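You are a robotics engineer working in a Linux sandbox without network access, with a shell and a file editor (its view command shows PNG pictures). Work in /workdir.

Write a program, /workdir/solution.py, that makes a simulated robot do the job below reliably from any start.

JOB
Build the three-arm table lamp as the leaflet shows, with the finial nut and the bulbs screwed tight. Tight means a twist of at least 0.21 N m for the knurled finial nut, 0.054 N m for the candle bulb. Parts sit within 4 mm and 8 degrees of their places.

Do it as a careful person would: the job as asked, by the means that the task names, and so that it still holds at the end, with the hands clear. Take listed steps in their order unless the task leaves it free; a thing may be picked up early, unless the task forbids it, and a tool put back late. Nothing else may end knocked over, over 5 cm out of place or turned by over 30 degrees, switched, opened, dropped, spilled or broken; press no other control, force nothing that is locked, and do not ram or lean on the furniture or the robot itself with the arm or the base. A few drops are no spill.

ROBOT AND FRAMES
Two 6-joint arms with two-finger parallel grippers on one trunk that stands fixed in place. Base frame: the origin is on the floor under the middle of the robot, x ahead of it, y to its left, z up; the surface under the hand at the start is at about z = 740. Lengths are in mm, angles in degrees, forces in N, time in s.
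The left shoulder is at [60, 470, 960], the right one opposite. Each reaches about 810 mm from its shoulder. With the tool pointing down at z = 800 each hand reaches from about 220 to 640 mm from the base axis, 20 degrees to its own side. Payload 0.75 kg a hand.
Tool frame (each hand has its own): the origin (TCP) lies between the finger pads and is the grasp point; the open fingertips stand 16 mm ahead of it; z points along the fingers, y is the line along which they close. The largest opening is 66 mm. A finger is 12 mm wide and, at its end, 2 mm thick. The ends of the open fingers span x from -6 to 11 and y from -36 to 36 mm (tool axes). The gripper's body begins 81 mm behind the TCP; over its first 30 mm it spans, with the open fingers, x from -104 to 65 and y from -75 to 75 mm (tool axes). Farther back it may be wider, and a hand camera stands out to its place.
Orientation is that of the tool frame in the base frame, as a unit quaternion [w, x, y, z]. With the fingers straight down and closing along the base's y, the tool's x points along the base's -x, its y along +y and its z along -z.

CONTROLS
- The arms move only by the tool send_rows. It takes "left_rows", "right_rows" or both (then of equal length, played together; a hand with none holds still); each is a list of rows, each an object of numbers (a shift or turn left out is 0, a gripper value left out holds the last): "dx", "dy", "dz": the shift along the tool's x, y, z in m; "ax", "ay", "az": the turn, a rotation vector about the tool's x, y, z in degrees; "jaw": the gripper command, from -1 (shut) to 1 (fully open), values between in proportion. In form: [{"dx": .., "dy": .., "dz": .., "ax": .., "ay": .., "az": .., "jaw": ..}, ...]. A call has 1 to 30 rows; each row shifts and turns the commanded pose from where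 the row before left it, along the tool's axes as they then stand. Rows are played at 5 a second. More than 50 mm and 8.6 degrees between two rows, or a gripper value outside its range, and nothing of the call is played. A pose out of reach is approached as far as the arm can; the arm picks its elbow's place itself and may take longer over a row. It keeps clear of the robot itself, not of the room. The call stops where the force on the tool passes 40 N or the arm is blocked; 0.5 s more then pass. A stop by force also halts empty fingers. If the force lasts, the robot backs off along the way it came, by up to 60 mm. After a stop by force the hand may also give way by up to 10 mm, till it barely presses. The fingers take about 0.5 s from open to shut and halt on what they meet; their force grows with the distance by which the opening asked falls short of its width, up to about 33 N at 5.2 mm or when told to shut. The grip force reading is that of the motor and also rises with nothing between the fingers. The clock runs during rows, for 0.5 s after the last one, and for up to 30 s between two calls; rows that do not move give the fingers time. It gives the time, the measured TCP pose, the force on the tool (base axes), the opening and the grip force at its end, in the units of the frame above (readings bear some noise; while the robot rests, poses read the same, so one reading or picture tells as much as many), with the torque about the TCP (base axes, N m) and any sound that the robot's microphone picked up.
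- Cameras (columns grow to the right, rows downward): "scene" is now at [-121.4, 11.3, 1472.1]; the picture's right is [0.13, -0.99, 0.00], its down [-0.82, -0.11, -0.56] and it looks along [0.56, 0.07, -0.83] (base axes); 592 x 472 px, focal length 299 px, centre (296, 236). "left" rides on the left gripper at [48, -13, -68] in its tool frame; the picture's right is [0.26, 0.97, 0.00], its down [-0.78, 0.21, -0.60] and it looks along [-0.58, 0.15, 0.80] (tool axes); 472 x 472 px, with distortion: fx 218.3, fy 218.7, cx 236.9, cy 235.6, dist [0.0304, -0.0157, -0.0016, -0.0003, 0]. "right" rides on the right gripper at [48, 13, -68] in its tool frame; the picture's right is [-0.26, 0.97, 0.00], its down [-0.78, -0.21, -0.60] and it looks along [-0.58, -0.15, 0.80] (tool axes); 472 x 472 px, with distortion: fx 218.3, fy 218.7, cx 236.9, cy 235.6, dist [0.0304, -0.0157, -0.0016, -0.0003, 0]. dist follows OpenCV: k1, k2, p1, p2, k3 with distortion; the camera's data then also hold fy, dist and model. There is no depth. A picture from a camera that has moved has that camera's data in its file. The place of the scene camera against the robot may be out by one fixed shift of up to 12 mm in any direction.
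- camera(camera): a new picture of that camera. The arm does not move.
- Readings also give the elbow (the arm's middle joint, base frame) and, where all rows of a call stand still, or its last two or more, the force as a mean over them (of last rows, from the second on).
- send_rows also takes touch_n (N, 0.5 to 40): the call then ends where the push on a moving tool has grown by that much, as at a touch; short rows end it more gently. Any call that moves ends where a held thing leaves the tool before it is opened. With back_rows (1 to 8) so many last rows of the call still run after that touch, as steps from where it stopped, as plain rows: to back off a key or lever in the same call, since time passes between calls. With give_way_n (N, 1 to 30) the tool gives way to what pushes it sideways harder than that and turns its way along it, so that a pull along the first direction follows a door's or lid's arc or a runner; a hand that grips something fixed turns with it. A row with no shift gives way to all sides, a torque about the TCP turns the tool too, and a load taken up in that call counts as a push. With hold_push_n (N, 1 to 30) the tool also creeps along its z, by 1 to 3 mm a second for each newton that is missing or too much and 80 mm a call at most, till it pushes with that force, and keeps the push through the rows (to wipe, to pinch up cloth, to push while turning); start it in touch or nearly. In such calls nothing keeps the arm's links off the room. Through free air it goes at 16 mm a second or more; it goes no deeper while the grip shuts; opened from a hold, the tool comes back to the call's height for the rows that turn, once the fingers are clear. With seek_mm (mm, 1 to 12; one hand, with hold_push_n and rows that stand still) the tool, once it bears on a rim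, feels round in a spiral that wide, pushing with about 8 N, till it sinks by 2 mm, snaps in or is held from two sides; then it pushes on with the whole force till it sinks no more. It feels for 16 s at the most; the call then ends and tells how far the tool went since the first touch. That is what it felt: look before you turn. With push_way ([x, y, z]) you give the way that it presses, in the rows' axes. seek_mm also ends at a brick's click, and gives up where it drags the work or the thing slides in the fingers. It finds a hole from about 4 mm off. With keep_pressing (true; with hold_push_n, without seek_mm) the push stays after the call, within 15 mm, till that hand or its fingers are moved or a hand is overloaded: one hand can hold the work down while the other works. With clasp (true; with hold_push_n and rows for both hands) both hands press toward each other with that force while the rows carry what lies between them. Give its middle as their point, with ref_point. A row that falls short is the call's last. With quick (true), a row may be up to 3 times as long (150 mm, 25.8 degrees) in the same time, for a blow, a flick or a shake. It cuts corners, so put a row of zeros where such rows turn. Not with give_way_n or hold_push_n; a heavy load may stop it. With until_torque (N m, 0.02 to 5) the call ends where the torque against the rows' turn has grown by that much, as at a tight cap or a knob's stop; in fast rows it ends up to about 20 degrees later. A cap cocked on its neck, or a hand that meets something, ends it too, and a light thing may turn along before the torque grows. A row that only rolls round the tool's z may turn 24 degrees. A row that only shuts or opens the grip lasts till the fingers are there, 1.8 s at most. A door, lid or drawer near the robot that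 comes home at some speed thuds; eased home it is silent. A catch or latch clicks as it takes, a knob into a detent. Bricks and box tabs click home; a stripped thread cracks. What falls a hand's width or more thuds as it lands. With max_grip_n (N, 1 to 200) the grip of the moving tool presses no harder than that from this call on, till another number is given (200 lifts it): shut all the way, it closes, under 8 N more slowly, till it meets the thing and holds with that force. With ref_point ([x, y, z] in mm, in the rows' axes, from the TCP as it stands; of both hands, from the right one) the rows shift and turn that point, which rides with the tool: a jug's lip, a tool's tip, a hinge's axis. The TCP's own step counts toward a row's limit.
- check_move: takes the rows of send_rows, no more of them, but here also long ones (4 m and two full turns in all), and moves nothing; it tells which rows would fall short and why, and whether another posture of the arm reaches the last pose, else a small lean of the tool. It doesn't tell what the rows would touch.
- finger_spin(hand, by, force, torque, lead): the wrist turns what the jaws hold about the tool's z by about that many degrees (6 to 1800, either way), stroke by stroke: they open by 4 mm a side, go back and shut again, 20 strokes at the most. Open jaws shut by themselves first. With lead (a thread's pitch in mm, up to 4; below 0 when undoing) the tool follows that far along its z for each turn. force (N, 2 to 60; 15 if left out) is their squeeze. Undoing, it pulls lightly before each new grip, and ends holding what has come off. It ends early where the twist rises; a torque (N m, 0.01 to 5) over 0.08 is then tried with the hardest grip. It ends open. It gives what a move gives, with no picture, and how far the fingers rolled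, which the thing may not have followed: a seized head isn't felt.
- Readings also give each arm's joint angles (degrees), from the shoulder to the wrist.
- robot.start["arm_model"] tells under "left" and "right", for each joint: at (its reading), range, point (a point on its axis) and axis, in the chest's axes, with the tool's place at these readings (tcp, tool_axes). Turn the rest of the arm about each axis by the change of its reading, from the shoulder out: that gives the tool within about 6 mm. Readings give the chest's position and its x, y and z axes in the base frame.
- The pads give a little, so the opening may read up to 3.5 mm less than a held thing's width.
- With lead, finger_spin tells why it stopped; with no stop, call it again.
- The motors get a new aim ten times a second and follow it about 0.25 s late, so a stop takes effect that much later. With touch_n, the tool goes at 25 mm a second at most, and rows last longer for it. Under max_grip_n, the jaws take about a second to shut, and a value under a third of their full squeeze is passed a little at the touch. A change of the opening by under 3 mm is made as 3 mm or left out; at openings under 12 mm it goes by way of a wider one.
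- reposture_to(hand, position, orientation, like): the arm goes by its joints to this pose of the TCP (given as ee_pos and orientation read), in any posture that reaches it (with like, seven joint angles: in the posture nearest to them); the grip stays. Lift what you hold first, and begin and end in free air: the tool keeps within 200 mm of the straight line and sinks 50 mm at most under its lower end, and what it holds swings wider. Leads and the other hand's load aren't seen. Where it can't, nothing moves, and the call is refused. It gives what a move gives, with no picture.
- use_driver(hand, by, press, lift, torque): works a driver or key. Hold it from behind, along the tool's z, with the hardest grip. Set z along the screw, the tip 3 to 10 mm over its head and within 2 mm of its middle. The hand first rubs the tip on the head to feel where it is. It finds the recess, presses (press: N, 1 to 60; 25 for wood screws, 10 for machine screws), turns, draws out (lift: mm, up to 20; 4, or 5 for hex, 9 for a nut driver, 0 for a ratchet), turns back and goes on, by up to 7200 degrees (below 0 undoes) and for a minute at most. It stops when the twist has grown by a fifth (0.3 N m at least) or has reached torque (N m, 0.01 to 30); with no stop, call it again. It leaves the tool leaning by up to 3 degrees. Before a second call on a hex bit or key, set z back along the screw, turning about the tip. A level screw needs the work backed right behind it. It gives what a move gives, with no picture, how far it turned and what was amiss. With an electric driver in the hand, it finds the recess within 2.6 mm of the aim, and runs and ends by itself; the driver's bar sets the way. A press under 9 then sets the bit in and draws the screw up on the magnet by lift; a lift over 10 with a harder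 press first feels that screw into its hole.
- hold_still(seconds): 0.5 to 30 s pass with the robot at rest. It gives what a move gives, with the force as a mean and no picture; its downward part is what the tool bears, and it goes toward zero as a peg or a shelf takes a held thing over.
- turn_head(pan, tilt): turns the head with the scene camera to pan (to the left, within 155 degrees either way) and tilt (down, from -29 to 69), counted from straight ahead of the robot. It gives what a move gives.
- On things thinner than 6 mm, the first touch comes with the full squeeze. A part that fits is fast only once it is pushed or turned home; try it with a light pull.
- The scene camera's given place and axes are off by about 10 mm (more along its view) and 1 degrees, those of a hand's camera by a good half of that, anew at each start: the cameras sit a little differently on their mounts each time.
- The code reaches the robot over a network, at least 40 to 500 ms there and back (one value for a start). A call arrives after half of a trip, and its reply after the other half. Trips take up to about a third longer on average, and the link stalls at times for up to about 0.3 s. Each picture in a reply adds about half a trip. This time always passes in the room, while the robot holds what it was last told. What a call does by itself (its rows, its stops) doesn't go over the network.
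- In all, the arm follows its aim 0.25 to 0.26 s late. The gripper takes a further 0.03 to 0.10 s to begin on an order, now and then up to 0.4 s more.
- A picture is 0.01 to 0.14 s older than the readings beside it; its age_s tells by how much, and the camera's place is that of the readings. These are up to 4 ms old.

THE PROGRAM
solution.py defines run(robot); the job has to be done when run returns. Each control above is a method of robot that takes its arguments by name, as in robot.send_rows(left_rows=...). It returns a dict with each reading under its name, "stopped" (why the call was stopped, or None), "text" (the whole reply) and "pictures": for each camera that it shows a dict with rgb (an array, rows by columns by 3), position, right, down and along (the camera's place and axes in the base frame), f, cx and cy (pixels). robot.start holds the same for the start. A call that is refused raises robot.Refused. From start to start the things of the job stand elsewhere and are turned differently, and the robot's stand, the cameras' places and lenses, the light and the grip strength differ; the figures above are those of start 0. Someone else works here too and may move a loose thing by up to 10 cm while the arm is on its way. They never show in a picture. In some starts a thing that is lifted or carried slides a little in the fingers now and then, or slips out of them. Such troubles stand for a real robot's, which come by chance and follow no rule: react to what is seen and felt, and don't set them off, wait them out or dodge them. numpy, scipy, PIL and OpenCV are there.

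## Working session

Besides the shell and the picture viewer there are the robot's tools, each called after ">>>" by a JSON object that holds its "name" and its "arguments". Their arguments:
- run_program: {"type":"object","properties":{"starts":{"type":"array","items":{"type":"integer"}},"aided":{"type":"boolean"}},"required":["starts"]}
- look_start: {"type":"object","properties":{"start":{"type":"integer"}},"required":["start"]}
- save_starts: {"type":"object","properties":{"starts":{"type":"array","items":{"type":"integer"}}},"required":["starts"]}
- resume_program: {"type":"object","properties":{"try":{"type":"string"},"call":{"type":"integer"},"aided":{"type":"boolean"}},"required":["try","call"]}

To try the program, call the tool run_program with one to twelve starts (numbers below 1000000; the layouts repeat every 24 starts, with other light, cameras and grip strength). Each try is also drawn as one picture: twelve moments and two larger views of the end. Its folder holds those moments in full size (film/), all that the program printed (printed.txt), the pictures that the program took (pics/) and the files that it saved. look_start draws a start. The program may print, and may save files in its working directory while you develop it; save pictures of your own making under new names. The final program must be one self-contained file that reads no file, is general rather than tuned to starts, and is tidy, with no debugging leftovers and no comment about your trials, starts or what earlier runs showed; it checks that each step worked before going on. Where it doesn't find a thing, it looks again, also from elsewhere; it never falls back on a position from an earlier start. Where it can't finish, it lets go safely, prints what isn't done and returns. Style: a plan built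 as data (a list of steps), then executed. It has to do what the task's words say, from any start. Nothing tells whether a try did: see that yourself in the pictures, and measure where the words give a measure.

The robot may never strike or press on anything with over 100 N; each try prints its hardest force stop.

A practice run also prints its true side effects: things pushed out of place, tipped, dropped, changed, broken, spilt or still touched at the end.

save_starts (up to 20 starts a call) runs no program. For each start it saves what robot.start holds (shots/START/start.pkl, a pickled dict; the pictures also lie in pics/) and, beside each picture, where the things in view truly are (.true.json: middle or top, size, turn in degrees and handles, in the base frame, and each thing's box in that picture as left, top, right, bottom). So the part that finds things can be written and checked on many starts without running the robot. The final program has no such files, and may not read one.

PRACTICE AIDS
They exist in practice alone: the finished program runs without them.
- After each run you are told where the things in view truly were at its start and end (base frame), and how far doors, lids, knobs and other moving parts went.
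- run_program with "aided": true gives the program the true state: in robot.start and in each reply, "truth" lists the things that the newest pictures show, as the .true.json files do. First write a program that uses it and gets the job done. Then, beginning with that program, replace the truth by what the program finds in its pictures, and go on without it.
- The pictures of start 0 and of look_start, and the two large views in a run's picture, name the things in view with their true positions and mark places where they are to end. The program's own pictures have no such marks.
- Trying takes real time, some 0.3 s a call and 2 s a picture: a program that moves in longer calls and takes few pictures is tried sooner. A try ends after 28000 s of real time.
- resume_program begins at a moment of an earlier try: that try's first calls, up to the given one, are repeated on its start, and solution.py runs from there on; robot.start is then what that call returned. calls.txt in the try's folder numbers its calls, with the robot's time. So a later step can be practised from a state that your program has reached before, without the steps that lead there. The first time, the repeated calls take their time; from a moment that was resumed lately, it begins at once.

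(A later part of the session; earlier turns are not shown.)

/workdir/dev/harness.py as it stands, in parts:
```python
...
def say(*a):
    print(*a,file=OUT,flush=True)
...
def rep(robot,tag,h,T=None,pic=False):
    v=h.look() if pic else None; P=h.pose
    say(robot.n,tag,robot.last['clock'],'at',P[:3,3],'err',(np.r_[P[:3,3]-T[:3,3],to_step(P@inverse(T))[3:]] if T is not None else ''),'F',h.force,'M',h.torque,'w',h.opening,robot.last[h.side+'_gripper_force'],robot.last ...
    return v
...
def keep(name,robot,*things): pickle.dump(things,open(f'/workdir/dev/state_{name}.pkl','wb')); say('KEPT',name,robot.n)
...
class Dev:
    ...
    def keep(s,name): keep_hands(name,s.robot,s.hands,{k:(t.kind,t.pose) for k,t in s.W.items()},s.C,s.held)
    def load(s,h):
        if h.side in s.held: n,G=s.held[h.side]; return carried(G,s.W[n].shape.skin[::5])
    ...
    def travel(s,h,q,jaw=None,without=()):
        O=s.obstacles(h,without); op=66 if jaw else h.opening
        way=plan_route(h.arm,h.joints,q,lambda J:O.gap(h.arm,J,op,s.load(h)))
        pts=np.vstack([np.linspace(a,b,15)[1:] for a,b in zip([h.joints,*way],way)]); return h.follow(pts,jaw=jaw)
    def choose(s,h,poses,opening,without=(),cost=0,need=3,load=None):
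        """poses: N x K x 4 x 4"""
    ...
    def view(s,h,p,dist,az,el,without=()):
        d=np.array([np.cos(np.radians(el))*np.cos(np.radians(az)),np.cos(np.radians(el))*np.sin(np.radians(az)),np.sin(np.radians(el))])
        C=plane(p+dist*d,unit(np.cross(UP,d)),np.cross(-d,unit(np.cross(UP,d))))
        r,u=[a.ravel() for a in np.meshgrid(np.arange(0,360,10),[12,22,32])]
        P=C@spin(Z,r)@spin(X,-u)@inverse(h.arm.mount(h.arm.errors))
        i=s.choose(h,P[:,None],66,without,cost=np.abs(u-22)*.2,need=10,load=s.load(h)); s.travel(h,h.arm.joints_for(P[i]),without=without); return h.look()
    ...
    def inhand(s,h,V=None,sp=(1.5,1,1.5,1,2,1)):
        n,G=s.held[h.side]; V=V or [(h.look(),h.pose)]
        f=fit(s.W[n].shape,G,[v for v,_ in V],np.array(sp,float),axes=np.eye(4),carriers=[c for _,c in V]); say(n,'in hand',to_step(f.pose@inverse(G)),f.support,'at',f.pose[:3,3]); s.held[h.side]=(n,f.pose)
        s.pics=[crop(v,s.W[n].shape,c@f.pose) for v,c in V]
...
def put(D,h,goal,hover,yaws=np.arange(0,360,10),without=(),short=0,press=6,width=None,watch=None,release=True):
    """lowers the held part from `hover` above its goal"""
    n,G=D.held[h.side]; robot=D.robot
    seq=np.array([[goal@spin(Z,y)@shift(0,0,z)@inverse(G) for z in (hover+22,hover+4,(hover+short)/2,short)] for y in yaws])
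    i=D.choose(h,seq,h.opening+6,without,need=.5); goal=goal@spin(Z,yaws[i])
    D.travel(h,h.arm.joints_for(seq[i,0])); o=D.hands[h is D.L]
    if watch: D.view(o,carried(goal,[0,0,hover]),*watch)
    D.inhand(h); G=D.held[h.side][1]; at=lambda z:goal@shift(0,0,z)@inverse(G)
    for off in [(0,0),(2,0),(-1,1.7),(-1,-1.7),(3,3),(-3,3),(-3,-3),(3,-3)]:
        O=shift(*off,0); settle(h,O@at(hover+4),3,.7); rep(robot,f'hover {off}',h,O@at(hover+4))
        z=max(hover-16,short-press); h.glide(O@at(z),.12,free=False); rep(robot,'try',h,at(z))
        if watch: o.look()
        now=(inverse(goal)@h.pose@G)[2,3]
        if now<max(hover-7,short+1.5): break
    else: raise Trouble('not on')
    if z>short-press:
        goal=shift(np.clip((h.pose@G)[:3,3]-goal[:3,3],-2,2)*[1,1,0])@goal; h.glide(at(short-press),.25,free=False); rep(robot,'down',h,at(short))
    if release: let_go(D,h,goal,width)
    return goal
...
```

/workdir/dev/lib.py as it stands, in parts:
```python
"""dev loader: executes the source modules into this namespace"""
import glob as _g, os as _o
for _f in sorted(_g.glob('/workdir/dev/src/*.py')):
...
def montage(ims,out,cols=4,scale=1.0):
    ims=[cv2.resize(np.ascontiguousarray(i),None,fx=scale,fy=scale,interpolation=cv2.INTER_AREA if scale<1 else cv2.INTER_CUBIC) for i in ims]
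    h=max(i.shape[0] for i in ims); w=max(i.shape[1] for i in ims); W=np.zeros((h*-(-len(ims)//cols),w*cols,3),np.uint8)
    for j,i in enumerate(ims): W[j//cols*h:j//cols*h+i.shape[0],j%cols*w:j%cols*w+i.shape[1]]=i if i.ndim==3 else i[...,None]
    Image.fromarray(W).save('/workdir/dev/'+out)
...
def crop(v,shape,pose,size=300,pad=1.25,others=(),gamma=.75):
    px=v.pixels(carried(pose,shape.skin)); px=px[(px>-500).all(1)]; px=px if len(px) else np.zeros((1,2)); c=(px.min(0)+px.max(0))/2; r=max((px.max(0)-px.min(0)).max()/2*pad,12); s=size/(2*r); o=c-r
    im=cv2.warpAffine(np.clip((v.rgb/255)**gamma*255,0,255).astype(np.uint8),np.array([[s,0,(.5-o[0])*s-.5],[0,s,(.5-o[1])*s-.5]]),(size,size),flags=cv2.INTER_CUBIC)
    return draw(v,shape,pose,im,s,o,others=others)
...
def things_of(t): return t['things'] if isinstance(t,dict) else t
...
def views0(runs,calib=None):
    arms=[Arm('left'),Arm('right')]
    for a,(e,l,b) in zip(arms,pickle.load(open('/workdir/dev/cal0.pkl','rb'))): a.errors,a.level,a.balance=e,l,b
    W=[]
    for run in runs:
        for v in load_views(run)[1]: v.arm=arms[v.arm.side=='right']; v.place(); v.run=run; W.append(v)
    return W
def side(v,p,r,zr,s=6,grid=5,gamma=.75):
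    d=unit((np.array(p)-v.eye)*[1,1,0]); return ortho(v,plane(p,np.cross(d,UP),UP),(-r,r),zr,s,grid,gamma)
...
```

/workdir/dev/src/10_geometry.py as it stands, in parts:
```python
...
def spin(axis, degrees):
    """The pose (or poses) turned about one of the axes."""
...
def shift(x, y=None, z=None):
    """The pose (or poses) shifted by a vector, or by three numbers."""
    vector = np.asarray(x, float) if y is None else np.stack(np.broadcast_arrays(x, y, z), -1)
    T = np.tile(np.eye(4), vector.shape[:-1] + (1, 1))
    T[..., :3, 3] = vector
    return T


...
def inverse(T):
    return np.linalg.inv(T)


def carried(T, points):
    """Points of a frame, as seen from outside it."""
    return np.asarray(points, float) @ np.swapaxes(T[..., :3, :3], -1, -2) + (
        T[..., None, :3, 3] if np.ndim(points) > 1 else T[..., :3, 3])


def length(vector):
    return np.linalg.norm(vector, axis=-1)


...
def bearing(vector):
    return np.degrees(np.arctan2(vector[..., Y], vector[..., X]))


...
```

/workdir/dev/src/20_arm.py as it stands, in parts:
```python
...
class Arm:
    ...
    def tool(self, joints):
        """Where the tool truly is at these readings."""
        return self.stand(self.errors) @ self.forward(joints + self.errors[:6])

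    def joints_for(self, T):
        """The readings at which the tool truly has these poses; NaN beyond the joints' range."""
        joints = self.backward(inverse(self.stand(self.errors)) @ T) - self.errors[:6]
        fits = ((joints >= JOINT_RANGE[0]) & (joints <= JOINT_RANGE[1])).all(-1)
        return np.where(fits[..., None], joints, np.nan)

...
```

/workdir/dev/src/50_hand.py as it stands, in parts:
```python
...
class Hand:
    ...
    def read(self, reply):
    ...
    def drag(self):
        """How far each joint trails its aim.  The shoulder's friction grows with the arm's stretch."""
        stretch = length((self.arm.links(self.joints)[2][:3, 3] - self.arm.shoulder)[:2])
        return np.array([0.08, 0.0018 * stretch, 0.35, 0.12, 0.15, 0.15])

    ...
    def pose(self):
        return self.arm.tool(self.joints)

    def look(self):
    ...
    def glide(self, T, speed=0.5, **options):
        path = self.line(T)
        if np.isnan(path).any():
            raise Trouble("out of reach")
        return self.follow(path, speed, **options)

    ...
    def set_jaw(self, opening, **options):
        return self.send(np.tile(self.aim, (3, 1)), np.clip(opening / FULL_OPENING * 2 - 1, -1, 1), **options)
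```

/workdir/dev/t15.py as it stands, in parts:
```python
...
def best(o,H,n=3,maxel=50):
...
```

View /workdir/dev/a.png

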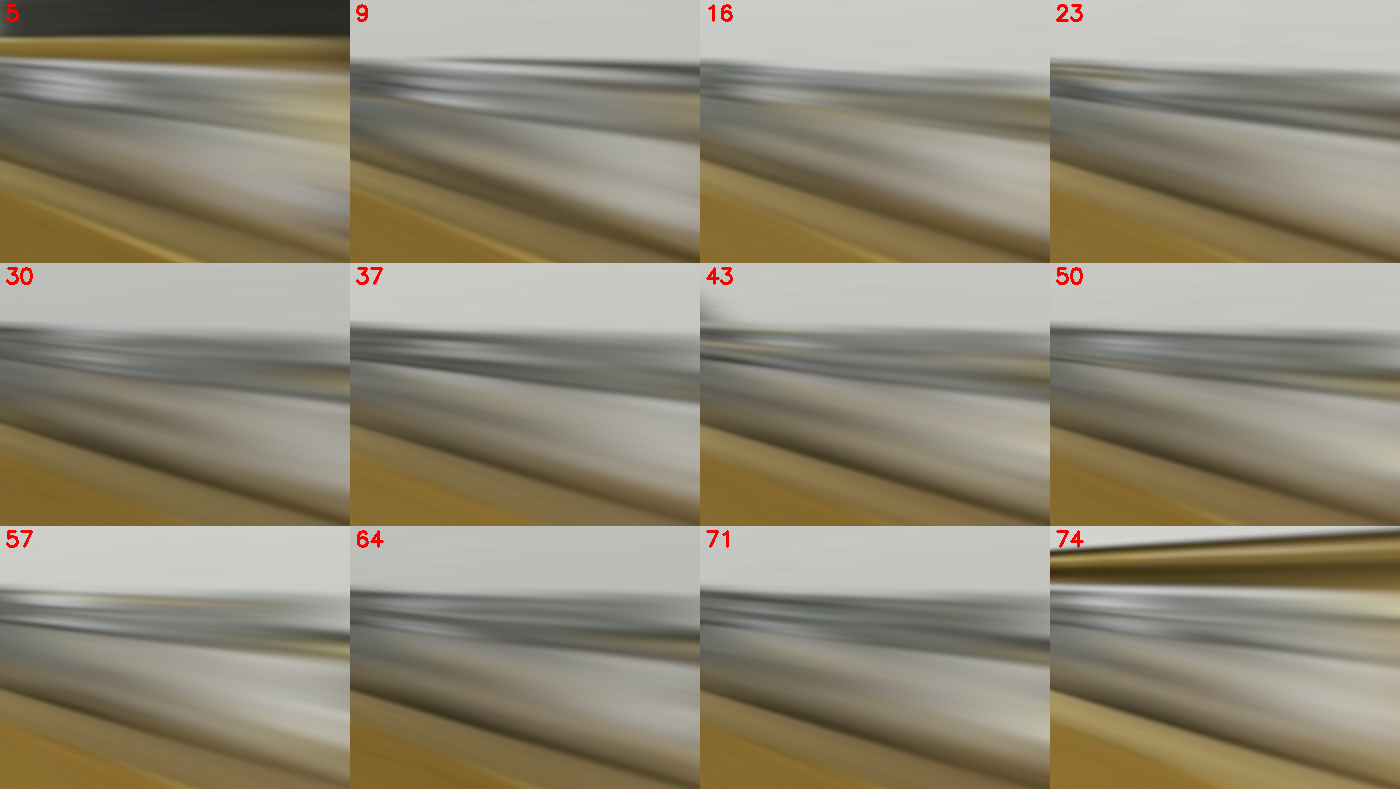

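```bash
cd /workdir/dev; cat > t37.py <<'E'
from lib import *
A=views0(['023_start0']); D=pickle.load(open('state_j.pkl','rb')); H=D[1]['hub'][1]; g=H@spin(Z,120)@shift(18,0,26)
ims=[]; V=[v for v in A if v.arm.side=='left']; R=[v for v in A if v.arm.side=='right']
for v in [V[k] for k in (0,1,2,5,-2,-1)]:
    im=side(v,g[:3,3],40,(-25,60),3,0); cv2.putText(im,str(v.index),(5,20),0,.7,(255,0,0),2); ims.append(im)
for v in [R[k] for k in (1,2,3,6,-2,-1)]:
    im=np.clip((cv2.resize(v.rgb[60:300,116:356],(240,240))/255)**.75*255,0,255).astype(np.uint8); cv2.putText(im,str(v.index),(5,20),0,.7,(255,0,0),2); ims.append(im)
montage(ims,'a.png',6)
E
python t37.py
```

```text
(no output)
```

View /workdir/dev/a.png

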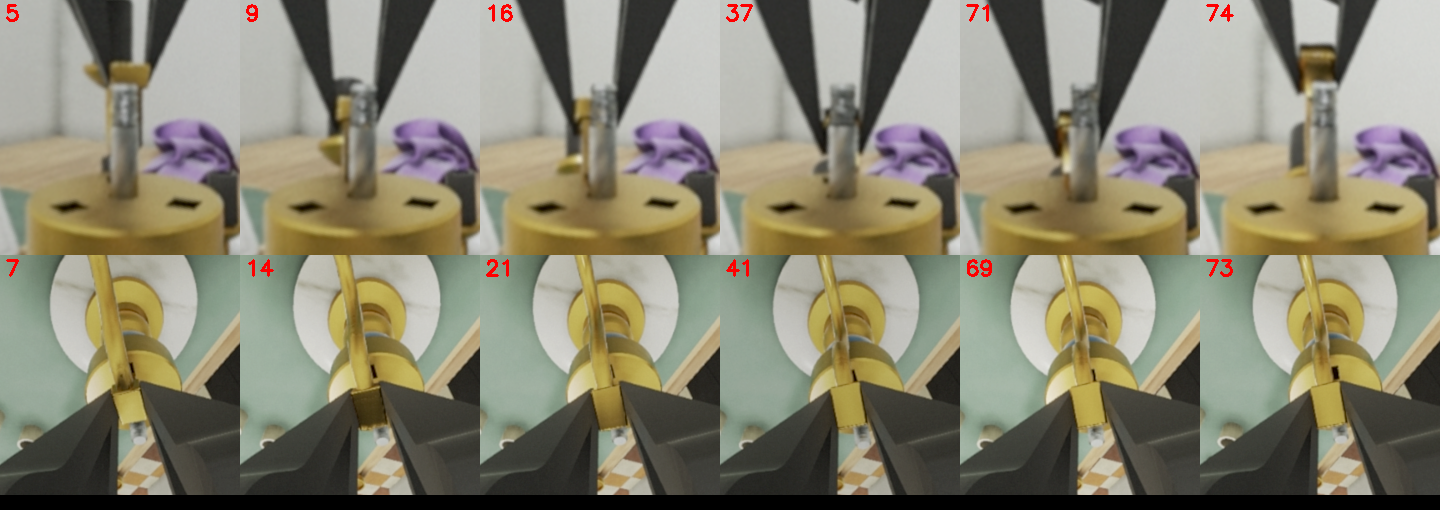

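```bash
cd /workdir/dev; sed -i 's/0.0018 \* stretch, 0.35, 0.12, 0.15, 0.15/0.0014 * stretch, 0.3, 0.1, 0.12, 0.15/' src/50_hand.py; cat >> harness.py <<'E'
def approach(h,T,back,stops=(14,6,0),tol=.8,tries=3,look=True):
    """comes to T from the direction `back`"""
    for k in range(tries):
        for s in stops if k==0 else (13,5,0):
            h.glide(shift(back*s)@T,.4)
            if look and s<7: v=h.look()
            e=h.pose[:3,3]-T[:3,3]-back*s; say('   e',s,e)
        if length(e-back*(e@back))<tol: break
def pick2(D,h,n,P,width,cost=0,force=200,lift=45,spread=None,need=1.5):
    t=D.W[n]; seq=np.stack([P@shift(0,0,-60),P@shift(0,0,-30),P],1); i=D.choose(h,seq,width,[n],cost=cost,need=need); G0=inverse(t.pose)@P[i]
    D.travel(h,h.arm.joints_for(seq[i,0]),jaw=1); V=[h.look()]; h.glide(seq[i,1],jaw=width/33-1); V.append(h.look())
    f=fit(t.shape,t.pose,V,np.array([3,3,.3,0,0,2. if t.kind in('arm','bulb') else 0] if spread is None else spread)); say(n,'fit',f.pose[:3,3]-t.pose[:3,3],f.support); t.pose=f.pose
    T=t.pose@G0; approach(h,T,-T[:3,2],(10,0),1.5,2); h.set_jaw(0,max_grip_n=force); rep(D.robot,'shut',h,T,1)
    D.held[h.side]=(n,inverse(h.pose)@t.pose); h.glide(shift(0,0,lift)@h.pose,.15,free=False); rep(D.robot,'lifted',h,shift(0,0,lift)@T); D.inhand(h)
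E
cd ..; cat > solution.py <<'E'
exec(open('/workdir/dev/harness.py').read())
def experiment(robot):
    D=Dev(robot,'f'); L,R=D.hands; F=D.W['foot'].pose
    for n,z in (('stem',36),('bead',72),('hub',102)): D.W[n].pose[2,3]=749+z
    H=D.W['hub']; H.pose=shift(434.28,-109.25,850.9)@spin(Z,-170.7)
    for k in range(3): D.W[f'arm{k}'].pose=shift(383.4+95*k,-216,795.3)@spin(Z,-89.8)
    A=D.W['arm0']; P=np.array([A.pose@shift(82,0,30)@spin(Z,y)@spin(X,180)@shift(-3,0,0) for y in(90,-90)])
    pick2(D,R,'arm0',P,40); pics=D.pics; n,G=D.held['right']; goal=H.pose@spin(Z,120)@shift(18,0,26)
    D.travel(R,R.arm.joints_for(shift(0,0,50)@goal@inverse(G))); R.glide(shift(0,0,38)@goal@inverse(G)); V=[(R.look(),R.pose)]; D.inhand(R,V,(1,1,1,1,1,1)); pics+=D.pics
    V.append((D.view(L,carried(goal,[0,0,10]),170,165,12),R.pose)); D.inhand(R,V,(1,1,1,1,1,1)); pics+=D.pics+[crop(v,SHAPES['hub'],H.pose) for v,_ in V]; montage(pics,'b.png',3,1.3)
    G=D.held['right'][1]; at=lambda z:goal@shift(0,0,z)@inverse(G); D.keep('j')
    for off in [(0,0),(1.5,0),(0,1.5),(-1.5,0),(0,-1.5),(2.5,0),(0,2.5),(-2.5,0),(0,-2.5),(0,0)]:
        O=shift(*off,0); approach(R,O@at(24),UP,(12,5,0)); rep(robot,f'hover {off}',R,at(24))
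        R.glide(O@at(13),.1,free=False); rep(robot,'   try',R,at(21)); L.look()
        R.glide(shift(0,0,36-(inverse(goal)@R.pose@G)[2,3])@R.pose,.15,free=False)
    D.inhand(R,[(R.look(),R.pose),(L.look(),R.pose)]); D.keep('k')
E
```

```text
(no output)
```

>>> {"name": "resume_program", "arguments": {"try": "019_start0", "call": 122, "aided": true}}

```text
start 0: the program ran to its end; ended at 527 s after 128 calls; force stops 0; side effects: lamp arm0 is still touched; picture: runs/024_start0/film.png
truly, at the start (base frame, mm): lamp foot middle [513.0, -50.0, 829.0], turned -90.0 degrees; brass stem middle [365.0, -169.0, 767.0], turned 66.0 degrees; china bead middle [400.0, 21.0, 764.0], turned -114.0 degrees; lamp hub middle [423.0, 100.0, 762.0], turned -90.0 degrees; hub cover middle [373.0, -42.0, 756.0], turned -90.0 degrees; lamp arm middle [383.0, -262.0, 800.0], turned -90.0 degrees; drip pan middle [329.0, 180.0, 755.0], turned 77.0 degrees; candle sleeve middle [541.0, 77.0, 763.0], turned 12.0 degrees; tulip shade middle [408.0, 246.0, 783.0], turned 79.0 degrees; lamp arm middle [478.0, -262.0, 800.0], turned -90.0 degrees; drip pan middle [488.0, 188.0, 755.0], turned -90.0 degrees; candle sleeve middle [488.0, 91.0, 763.0], turned 56.0 degrees; tulip shade middle [380.0, 382.0, 774.0], turned -44.0 degrees; lamp arm middle [573.0, -262.0, 800.0], turned -90.0 degrees; drip pan middle [583.0, 188.0, 755.0], turned -90.0 degrees; candle sleeve middle [543.0, -159.0, 763.0], turned -45.0 degrees
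truly, at the end (base frame, mm): lamp foot middle [434.0, -109.0, 829.0], turned -83.0 degrees; brass stem middle [434.0, -109.0, 803.0], turned 170.0 degrees; china bead middle [434.0, -108.0, 836.0], turned 171.0 degrees; lamp hub middle [434.0, -108.0, 864.0], turned -171.0 degrees; hub cover middle [373.0, -42.0, 756.0], turned -90.0 degrees; lamp arm middle [470.0, -163.0, 923.0], turned -42.0 degrees; drip pan middle [329.0, 180.0, 755.0], turned 77.0 degrees; candle sleeve middle [541.0, 77.0, 763.0], turned 12.0 degrees; tulip shade middle [408.0, 246.0, 783.0], turned 79.0 degrees; lamp arm middle [478.0, -262.0, 800.0], turned -90.0 degrees; drip pan middle [488.0, 188.0, 755.0], turned -90.0 degrees; candle sleeve middle [488.0, 91.0, 763.0], turned 56.0 degrees; lamp arm middle [573.0, -262.0, 800.0], turned -90.0 degrees; drip pan middle [583.0, 188.0, 755.0], turned -90.0 degrees; candle sleeve middle [543.0, -159.0, 763.0], turned -45.0 degrees; tulip shade middle [551.0, 294.0, 783.0], turned 59.0 degrees
```

```bash
cd /workdir; cut -c1-150 runs/024_start0/out.txt | grep -v "e 12\|e 13"
```

```text
chose (np.float64(5.153948753635501), np.int64(1), np.float64(12.0)) [ 25.    18.98 112.59   4.06  52.17  26.67]
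arm0 fit [-0.22 -0.68  0.01] 0.3913099264368418
   e 10 [-1.16  0.83 -0.16]
   e 0 [0.65 1.37 0.17]
   e 5 [ 0.14 -0.62  1.57]
   e 0 [-1.28 -0.04 -1.85]
14 shut 311.2 at [ 384.34 -297.85  823.57] err [-2.    0.82 -1.74  0.01  0.29  0.24] F [-1.6 -2.2  2.5] M [ 0.15 -0.04  0.  ] w 19.8 32.7 None {}
15 lifted 315.9 at [ 384.81 -298.78  867.9 ] err [-1.54 -0.11 -2.41 -0.34  0.27 -0.04] F [ 0.3  0.4 -4.2] M [ 0.12 -0.09 -0.06] w 19.8 33.1 None {}
arm0 in hand [-0.15  0.47  1.05 -0.99  0.37 -0.38] 0.444890910408692 at [ 1.08 82.11 27.92]
arm0 in hand [-0.2   0.4   1.84  0.82 -0.43  0.05] 0.296906278432182 at [ 0.6  82.11 30.94]
chose (np.float64(6.888402864414519), np.int64(50), np.float64(12.0)) [ 75.76  39.16  80.78 -89.85  44.8  138.06]
arm0 in hand [ 0.15  0.08 -0.22 -0.67 -0.34 -0.08] 0.1962231650626391 at [ 0.68 82.54 29.76]
KEPT j 21
   e 5 [-0.52  0.56 -0.83]
   e 0 [-0.16 -0.19  3.96]
26 hover (0, 0) 338.6 at [ 498.16 -186.4   935.8 ] err [-0.16 -0.19  3.96 -0.04  0.21 -0.04] F [4.  1.4 0. ] M [0.   0.16 0.03] w 19.8 33.2 None {}
27    try 342.6 at [ 502.2  -187.65  922.45] err [ 3.89 -1.44 -6.39  0.17 -0.69 -0.45] F [4.7 0.7 8.1] M [ 0.25  0.42 -0.02] w 20.0 32.5 None {}
   e 5 [-0.45  0.43 -0.28]
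   e 0 [0.68 0.83 1.9 ]
   e 5 [-0.68 -0.06 -0.47]
   e 0 [-1.26  0.08 -1.9 ]
   e 5 [0.46 0.07 1.2 ]
   e 0 [-1.08  1.17  1.6 ]
44 hover (1.5, 0) 371.3 at [ 498.73 -185.03  933.44] err [ 0.42  1.17  1.6  -0.12 -0.04  0.4 ] F [0.  0.1 1.1] M [-0.14  0.11  0.03] w 19.8 32.9 None 
45    try 375.0 at [ 501.95 -187.13  922.83] err [ 3.64 -0.92 -6.01  0.4  -0.21  0.02] F [3.2 2.3 7.4] M [0.23 0.4  0.01] w 19.8 33.0 None {}
   e 5 [ 0.01 -0.    0.95]
   e 0 [-0.59 -0.09 -0.44]
52 hover (0, 1.5) 386.5 at [ 497.72 -184.79  931.4 ] err [-0.59  1.41 -0.44 -0.03 -0.   -0.02] F [0.9 0.8 1.7] M [-0.17  0.08  0.  ] w 19.8 32.3 None 
53    try 390.1 at [ 498.84 -185.71  923.94] err [ 0.53  0.5  -4.9   0.13 -0.17  0.19] F [ 0.2 -0.3  5.6] M [0.11 0.37 0.07] w 19.8 33.1 None {}
   e 5 [-0.67  0.26  1.92]
   e 0 [-0.87 -0.99 -0.76]
   e 5 [-0.56 -0.58  1.21]
   e 0 [0.53 0.18 3.13]
65 hover (-1.5, 0) 410.1 at [ 497.34 -186.02  934.97] err [-0.97  0.18  3.13 -0.12 -0.17  0.07] F [0.5 0.9 0.9] M [-0.08  0.15  0.05] w 19.8 33.4 None
66    try 413.9 at [ 498.34 -186.41  923.84] err [ 0.03 -0.21 -4.99  0.64  0.    0.19] F [-0.8 -1.3  4.9] M [0.22 0.28 0.08] w 19.8 32.5 None {}
   e 5 [-0.95 -1.24 -2.42]
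   e 0 [ 1.17  0.14 -0.68]
   e 5 [ 0.19 -0.77  1.25]
   e 0 [ 0.3  -0.65  0.94]
78 hover (0, -1.5) 433.7 at [ 498.61 -188.35  932.78] err [ 0.3  -2.15  0.94  0.16 -0.08 -0.04] F [-1.7 -1.8  1.4] M [-0.12  0.05  0.02] w 19.8 33.1 N
79    try 437.5 at [ 499.22 -187.89  923.78] err [ 0.91 -1.68 -5.06  0.18 -0.45 -0.06] F [2.1 0.4 5.6] M [0.19 0.39 0.02] w 19.8 32.6 None {}
   e 5 [0.72 0.23 0.48]
   e 0 [-0.31 -0.36 -0.12]
86 hover (2.5, 0) 448.9 at [ 500.5  -186.56  931.72] err [ 2.19 -0.36 -0.12 -0.03  0.09  0.01] F [9.9 6.7 0.5] M [-0.15  0.07 -0.01] w 19.8 33.5 None 
87    try 452.7 at [ 502.3  -185.9   925.37] err [ 3.99  0.3  -3.47  0.18 -0.46 -0.03] F [0.6 1.5 7. ] M [0.12 0.37 0.02] w 19.8 32.9 None {}
   e 5 [ 0.98 -0.71  2.06]
   e 0 [-0.2   0.17 -1.24]
94 hover (0, 2.5) 463.9 at [ 498.11 -183.53  930.6 ] err [-0.2   2.67 -1.24  0.03 -0.11 -0.32] F [2.1 0.6 0.9] M [-0.12  0.09  0.06] w 19.8 33.7 None 
95    try 467.5 at [ 499.15 -184.33  923.27] err [ 0.83  1.88 -5.57  0.23 -0.37  0.27] F [3.4 1.1 6. ] M [0.11 0.33 0.08] w 19.8 33.2 None {}
   e 5 [-0.19  1.17  1.15]
   e 0 [ 0.45  0.14 -1.16]
102 hover (-2.5, 0) 479.0 at [ 496.26 -186.06  930.68] err [-2.05  0.14 -1.16  0.2  -0.19 -0.12] F [0.6 1.8 2. ] M [-0.13  0.05  0.02] w 19.8 32.6 Non
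103    try 482.5 at [ 496.36 -186.29  923.68] err [-1.95 -0.08 -5.16  0.2   0.08  0.56] F [2.8 1.2 6.1] M [0.13 0.41 0.06] w 19.8 32.6 None {}
   e 5 [-1.19 -0.99  1.47]
   e 0 [-1.11 -0.2  -2.87]
   e 5 [-0.49  2.25  3.61]
   e 0 [-0.56  0.5  -1.42]
115 hover (0, -2.5) 502.6 at [ 497.75 -188.2   930.42] err [-0.56 -2.   -1.42  0.19 -0.11  0.03] F [0.6 0.6 2.2] M [-0.1   0.11 -0.01] w 19.8 33.2 Non
116    try 506.1 at [ 499.16 -189.53  923.8 ] err [ 0.85 -3.33 -5.04  0.15 -0.1   0.57] F [1.4 0.3 5.6] M [0.06 0.38 0.07] w 19.8 32.9 None {}
   e 5 [-0.58  0.65 -0.49]
   e 0 [-0.02 -0.35  0.1 ]
123 hover (0, 0) 517.5 at [ 498.29 -186.56  931.94] err [-0.02 -0.35  0.1  -0.17  0.34 -0.01] F [-1.  -0.6  0.9] M [-0.13  0.06  0.03] w 19.8 33.2 Non
124    try 521.2 at [ 498.94 -185.79  924.33] err [ 0.63  0.41 -4.51  0.46 -0.4   0.15] F [5.5 3.7 1.3] M [-0.03  0.23  0.05] w 19.8 32.7 None {}
arm0 in hand [ 1.06 -0.22 -1.73  1.18 -0.82  0.34] 0.10079931630280477 at [ 0.83 81.7  29.73]
KEPT k 128
```

```bash
cd /workdir/dev; cat > t37.py <<'E'
from lib import *
A=views0(['024_start0']); D=pickle.load(open('state_j.pkl','rb')); H=D[1]['hub'][1]; g=H@spin(Z,120)@shift(18,0,26); G=D[3]['right'][1]
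ims=[]; V=[v for v in A if v.arm.side=='left']; R=[v for v in A if v.arm.side=='right']
for v in [V[k] for k in (0,1,2,3,-2)]:
    im=side(v,g[:3,3],40,(-20,60),3.5,0); cv2.putText(im,str(v.index),(5,20),0,.7,(255,0,0),2); ims.append(im)
R=[v for v in R if v.index in(16,19,25,30,122)]+[R[-1]]
for v in R[:5]:
    im=crop(v,SHAPES['arm'],v.tool@G,280,1.0); cv2.putText(im,str(v.index),(5,20),0,.7,(255,0,0),2); ims.append(im)
montage(ims,'a.png',5)
E
python t37.py
```

```text
(no output)
```

View /workdir/dev/a.png

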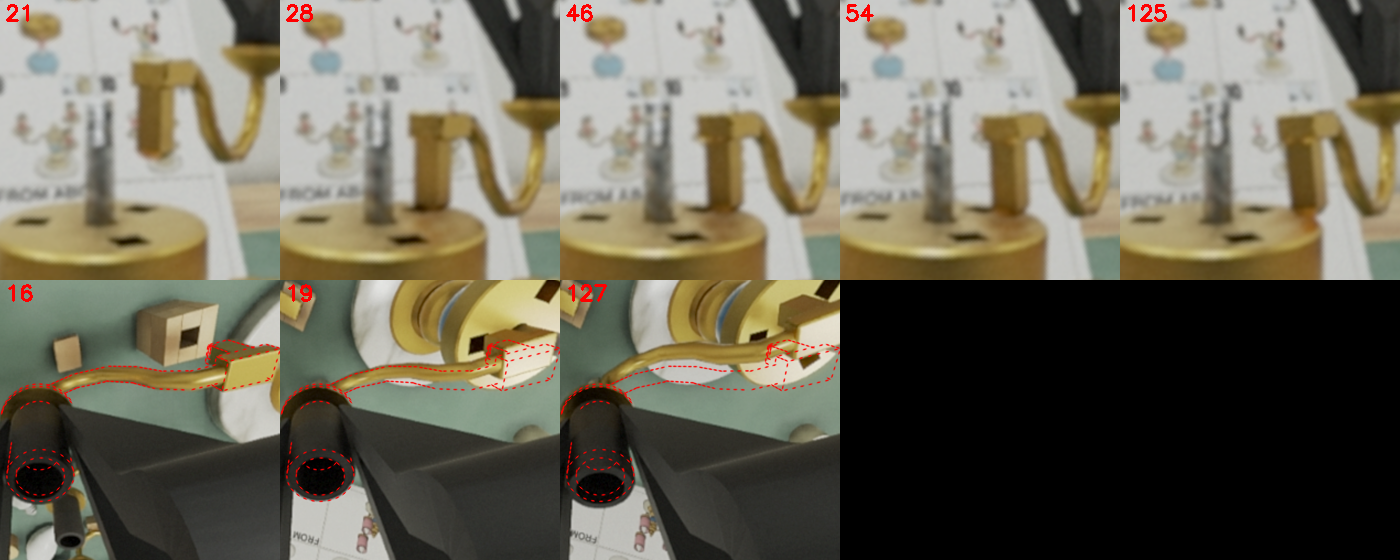

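View /workdir/dev/b.png

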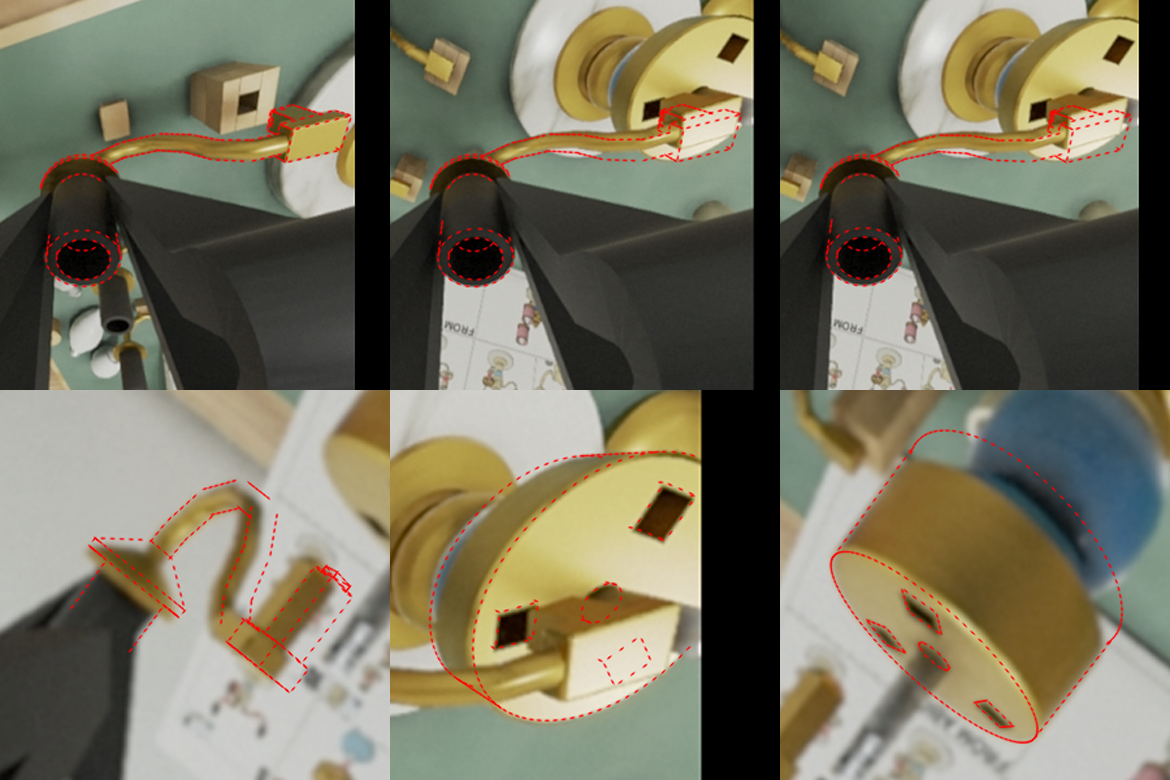

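```bash
cd /workdir/dev; cat > t38.py <<'E'
from lib import *
A=views0(['024_start0']); L=pickle.load(open('/workdir/runs/024_start0/log.pkl','rb')); D=pickle.load(open('state_j.pkl','rb')); S=SHAPES['arm']
R=[v for v in A if v.arm.side=='right' and v.index>=14]
G=inverse(R[0].tool)@shift(383.2,-216.6,795.3)@spin(Z,-89.8)
for v in R:
    ax=G@shift(82,0,30); best=max((fit(S,ax@spin(Z,y)@inverse(ax)@G,[v],np.array([.3,.5,.3,.4,.4,3.]),axes=ax,carriers=[v.tool]) for y in(-2,0,2)),key=lambda f:f.support); G=best.pose
    tr=[(t['centre'],t['yaw'],t['tilt']) for t in things_of(v.truth) if t['name']=='lamp arm' and t['centre'][2]>810]
    W=v.tool@G; print(v.index,L[v.index]['last']['clock'],G[:3,3],(G@shift(82,0,30))[:3,3],round(best.support,2),'yaw',round(bearing(W[:3,0]),1),'tilt',W[2,:2]*57.3,tr,round(bearing(v.tool[:3,1]),1))
E
python t38.py
```

```text
14 311.2 [ 1.31 81.81 27.75] [ 1.32 -0.44 -1.56] 0.37 yaw -89.6 tilt [-0.5  -0.11] [] 90.4
16 315.9 [ 1.2  81.97 27.76] [ 1.23 -0.36 -1.34] 0.43 yaw -89.9 tilt [-0.31 -0.11] [([383.0, -263.0, 844.0], -90.0, 1)] 90.1
19 322.9 [ 4.71 82.14 27.15] [ 1.1  -0.28 -1.46] 0.24 yaw -48.3 tilt [0.28 0.15] [([473.0, -161.0, 918.0], -48.0, 3)] 129.2
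24 335.6 [ 5.05 82.21 26.82] [ 1.1  -0.28 -1.52] 0.23 yaw -48.1 tilt [-0.66 -0.7 ] [([472.0, -161.0, 911.0], -47.0, 1)] 129.1
26 338.6 [ 5.02 82.27 26.42] [ 1.11 -0.34 -1.58] 0.26 yaw -48.1 tilt [-0.71 -0.73] [([473.0, -161.0, 911.0], -47.0, 1)] 129.1
32 351.3 [ 8.71 82.03 26.48] [ 1.18 -0.25 -1.76] 0.29 yaw -45.8 tilt [-0.53 -0.78] [([473.0, -161.0, 914.0], -47.0, 4)] 129.0
34 354.4 [ 8.58 82.01 26.58] [ 1.19 -0.21 -1.88] 0.28 yaw -45.5 tilt [-0.26 -0.82] [([474.0, -161.0, 910.0], -47.0, 4)] 129.6
37 359.7 [ 8.39 81.99 26.74] [ 1.14 -0.18 -1.91] 0.31 yaw -46.0 tilt [-0.06 -1.95] [([472.0, -162.0, 913.0], -47.0, 5)] 129.3
39 362.7 [ 8.32 82.   26.89] [ 1.05 -0.12 -1.89] 0.31 yaw -46.3 tilt [-0.15 -1.74] [([472.0, -162.0, 907.0], -47.0, 4)] 129.1
42 368.2 [ 8.44 81.99 26.88] [ 0.96 -0.12 -1.87] 0.33 yaw -46.3 tilt [-0.04 -1.97] [([474.0, -162.0, 915.0], -47.0, 4)] 129.0
44 371.3 [ 8.27 82.   27.  ] [ 0.89 -0.1  -1.79] 0.33 yaw -45.9 tilt [ 0.04 -2.37] [([472.0, -161.0, 910.0], -47.0, 4)] 129.5
50 383.4 [10.42 82.02 26.35] [ 0.95 -0.07 -1.86] 0.33 yaw -45.0 tilt [-0.33 -2.64] [([471.0, -161.0, 915.0], -46.0, 4)] 129.1
52 386.5 [10.41 82.01 26.35] [ 0.91 -0.09 -1.83] 0.34 yaw -45.1 tilt [-0.47 -2.95] [([470.0, -161.0, 908.0], -46.0, 4)] 129.1
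58 398.5 [11.57 81.94 26.21] [ 0.98 -0.08 -1.8 ] 0.34 yaw -44.8 tilt [-0.67 -3.48] [([468.0, -163.0, 917.0], -45.0, 5)] 128.8
60 401.5 [11.53 81.86 26.24] [ 0.89 -0.14 -1.8 ] 0.37 yaw -44.4 tilt [-0.6  -3.95] [([468.0, -164.0, 908.0], -45.0, 4)] 129.4
63 407.0 [11.47 81.73 26.21] [ 0.65 -0.27 -1.77] 0.39 yaw -45.1 tilt [-0.46 -4.71] [([468.0, -164.0, 915.0], -45.0, 5)] 128.8
65 410.1 [11.43 81.69 26.22] [ 0.52 -0.32 -1.7 ] 0.42 yaw -44.7 tilt [-0.44 -4.75] [([469.0, -163.0, 912.0], -45.0, 4)] 129.2
71 422.2 [12.19 81.68 25.96] [ 0.5  -0.33 -1.64] 0.42 yaw -44.3 tilt [-0.66 -5.04] [([469.0, -166.0, 912.0], -45.0, 5)] 129.1
73 425.2 [12.17 81.66 26.09] [ 0.44 -0.33 -1.55] 0.42 yaw -44.3 tilt [-0.61 -5.17] [([471.0, -165.0, 908.0], -45.0, 5)] 129.1
76 430.7 [12.15 81.69 26.12] [ 0.4  -0.32 -1.46] 0.43 yaw -44.3 tilt [-0.96 -4.91] [([470.0, -165.0, 915.0], -45.0, 4)] 129.1
78 433.7 [12.18 81.66 26.15] [ 0.35 -0.34 -1.41] 0.43 yaw -44.3 tilt [-0.95 -4.88] [([471.0, -165.0, 910.0], -45.0, 4)] 129.1
84 445.9 [13.12 81.65 25.8 ] [ 0.39 -0.33 -1.42] 0.43 yaw -43.6 tilt [-1.11 -5.33] [([473.0, -164.0, 915.0], -44.0, 5)] 129.3
86 448.9 [13.14 81.62 25.76] [ 0.36 -0.38 -1.37] 0.42 yaw -43.7 tilt [-1.23 -5.45] [([472.0, -164.0, 910.0], -44.0, 5)] 129.1
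92 460.9 [13.73 81.56 25.61] [ 0.35 -0.39 -1.39] 0.42 yaw -43.3 tilt [-1.11 -5.56] [([470.0, -162.0, 917.0], -44.0, 5)] 129.2
94 463.9 [13.79 81.5  25.75] [ 0.35 -0.41 -1.34] 0.43 yaw -43.6 tilt [-1.17 -5.47] [([469.0, -161.0, 908.0], -44.0, 5)] 128.8
100 475.9 [14.6  81.44 25.43] [ 0.31 -0.41 -1.42] 0.43 yaw -43.0 tilt [-1.4  -5.96] [([467.0, -163.0, 916.0], -43.0, 6)] 129.0
102 479.0 [14.48 81.45 25.45] [ 0.27 -0.41 -1.41] 0.43 yaw -43.1 tilt [-1.36 -5.93] [([467.0, -164.0, 908.0], -43.0, 5)] 129.0
108 490.6 [15.14 81.39 25.17] [ 0.24 -0.41 -1.48] 0.4 yaw -42.9 tilt [-1.49 -6.92] [([468.0, -168.0, 916.0], -43.0, 7)] 128.9
110 494.0 [15.14 81.38 25.19] [ 0.17 -0.42 -1.42] 0.4 yaw -42.5 tilt [-1.64 -7.03] [([468.0, -167.0, 907.0], -43.0, 7)] 129.4
113 499.5 [15.1  81.36 25.34] [ 0.12 -0.41 -1.37] 0.42 yaw -42.8 tilt [-1.32 -6.57] [([468.0, -165.0, 918.0], -43.0, 6)] 129.0
115 502.6 [15.17 81.38 25.35] [ 0.09 -0.38 -1.33] 0.42 yaw -42.6 tilt [-1.51 -6.66] [([468.0, -166.0, 908.0], -43.0, 6)] 129.2
121 514.3 [15.39 81.38 25.17] [ 0.03 -0.38 -1.35] 0.42 yaw -43.0 tilt [-1.47 -7.27] [([468.0, -164.0, 914.0], -43.0, 7)] 128.7
123 517.5 [15.4  81.33 25.24] [-0.02 -0.42 -1.29] 0.43 yaw -42.6 tilt [-1.69 -7.6 ] [([468.0, -165.0, 910.0], -43.0, 7)] 129.1
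127 524.9 [15.49 81.28 25.27] [-0.07 -0.45 -1.23] 0.42 yaw -42.0 tilt [-1.54 -6.48] [([470.0, -163.0, 922.0], -42.0, 6)] 129.6
```

```bash
cd /workdir/dev; cat > t39.py <<'E'
from lib import *
import json
exec(open('harness.py').read().split("class Spy")[0].split('\n',1)[1])
aR,aL=Arm('right'),Arm('left')
for k in range(24):
    T=json.load(open(_g.glob(f'/workdir/shots/{k}/pics/*scene*.true.json')[0]))['things']
    F=[t for t in T if t['name']=='lamp foot'][0]['centre']; out=[]
    for t in T:
        if t['name']=='lamp arm':
            A=shift(*t['centre'][:2],795.3)@spin(Z,t['yaw'])@shift(-46,0,0); ok=[]
            for a in(aR,aL):
                ts=np.arange(-60,61,5); P=np.array([[A@shift(0,0,3.5)@spin(Y,tt)@spin(Z,y)@spin(X,180)@shift(-3.5,0,-14) for y in(0,180)] for tt in ts])
                J=a.joints_for(P); J2=a.joints_for(shift(0,0,30)@P); good=((J[...,2]>30)&(J2[...,2]>30)).any(1); ok.append((int(ts[good].min()),int(ts[good].max())) if good.any() else None)
            out.append((A[:2,3].round().astype(int).tolist(),int(t['yaw']),*ok))
    print(k,F[:2],out)
E
python t39.py
```

```text
Traceback (most recent call last):
  File "/workdir/dev/t39.py", line 6, in <module>
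    T=json.load(open(_g.glob(f'/workdir/shots/{k}/pics/*scene*.true.json')[0]))['things']
                     ^^
NameError: name '_g' is not defined
```

```bash
cd /workdir/dev; sed -i 's/^import glob as _g, os as _o/import glob as _g, os as _o, glob, os, json/' lib.py; sed -i 's/_g.glob/glob.glob/; /^exec/d' t39.py; python t39.py
```

```text
0 [513.0, -50.0] [([383, -216], -90, (-60, 60), None), ([478, -216], -90, (-45, 60), None), ([573, -216], -90, (-10, 60), None)]
1 [460.0, -110.0] [([333, -278], -89, (-60, 60), None), ([428, -276], -89, (-60, 60), None), ([523, -275], -89, (-50, 60), None)]
2 [470.0, -99.0] [([339, -265], -90, (-60, 60), None), ([434, -265], -90, (-60, 60), None), ([529, -265], -90, (-45, 60), None)]
3 [534.0, -45.0] [([401, -208], -91, (-60, 60), None), ([496, -210], -91, (-40, 60), None), ([591, -212], -91, (0, 60), None)]
4 [463.0, -100.0] [([333, -266], -90, (-60, 60), None), ([428, -266], -90, (-60, 60), None), ([523, -266], -90, (-45, 60), None)]
5 [513.0, -50.0] [([383, -216], -90, (-60, 60), None), ([478, -216], -90, (-45, 60), None), ([573, -216], -90, (-10, 60), None)]
6 [510.0, -60.0] [([382, -228], -89, (-60, 60), None), ([477, -226], -89, (-50, 60), None), ([572, -225], -89, (-15, 60), None)]
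7 [463.0, 0.0] [([333, -166], -90, (-60, 60), (-60, -30)), ([428, -166], -90, (-45, 60), None), ([523, -166], -90, (-15, 60), None)]
8 [513.0, 0.0] [([383, -166], -90, (-55, 60), (-60, -45)), ([478, -166], -90, (-30, 60), None), ([573, -166], -90, (5, 60), None)]
9 [413.0, 100.0] [([283, -66], -90, (-40, 60), (-60, 0)), ([378, -66], -90, (-25, 60), (-60, -10)), ([473, -66], -90, (-5, 60), (-60, -30))]
10 [513.0, 50.0] [([383, -116], -90, (-40, 60), (-60, -25)), ([478, -116], -90, (-15, 60), None), ([573, -116], -90, (15, 60), None)]
11 [523.0, -2.0] [([391, -166], -91, (-50, 60), (-60, -45)), ([486, -168], -91, (-30, 60), None), ([581, -169], -91, (5, 60), None)]
12 [423.0, -97.0] [([292, -263], -90, (-60, 60), None), ([387, -263], -90, (-60, 60), None), ([482, -264], -90, (-55, 60), None)]
13 [461.0, -8.0] [([330, -173], -90, (-60, 60), (-60, -35)), ([425, -174], -90, (-45, 60), None), ([520, -174], -90, (-20, 60), None)]
14 [493.0, -90.0] [([383, -216], -90, (-60, 60), None), ([478, -216], -90, (-45, 60), None), ([573, -216], -90, (-10, 60), None)]
15 [513.0, 50.0] [([383, -116], -90, (-40, 60), (-60, -25)), ([478, -116], -90, (-15, 60), None), ([573, -116], -90, (15, 60), None)]
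16 [513.0, 0.0] [([383, -166], -90, (-55, 60), (-60, -45)), ([478, -166], -90, (-30, 60), None), ([573, -166], -90, (5, 60), None)]
17 [528.0, 41.0] [([399, -125], -90, (-40, 60), (-60, -30)), ([494, -125], -90, (-15, 60), None), ([589, -125], -90, (20, 60), None)]
18 [456.0, 43.0] [([326, -122], -90, (-50, 60), (-60, -20)), ([421, -123], -90, (-35, 60), (-60, -35)), ([516, -123], -90, (-5, 60), None)]
19 [462.0, -79.0] [([350, -255], -91, (-60, 60), None), ([445, -257], -91, (-60, 60), None), ([540, -258], -91, (-35, 60), None)]
20 [494.0, 76.0] [([383, -66], -90, (-25, 60), (-60, -10)), ([478, -66], -90, (-5, 60), (-60, -35)), ([573, -66], -90, (30, 60), None)]
21 [563.0, -50.0] [([433, -216], -90, (-55, 60), None), ([528, -216], -90, (-30, 60), None), ([623, -216], -90, (20, 60), None)]
22 [471.0, -55.0] [([338, -218], -91, (-60, 60), None), ([433, -220], -91, (-60, 60), None), ([528, -222], -91, (-30, 60), None)]
23 [483.0, -103.0] [([383, -266], -90, (-60, 60), None), ([478, -266], -90, (-60, 60), None), ([573, -266], -90, (-25, 60), None)]
```

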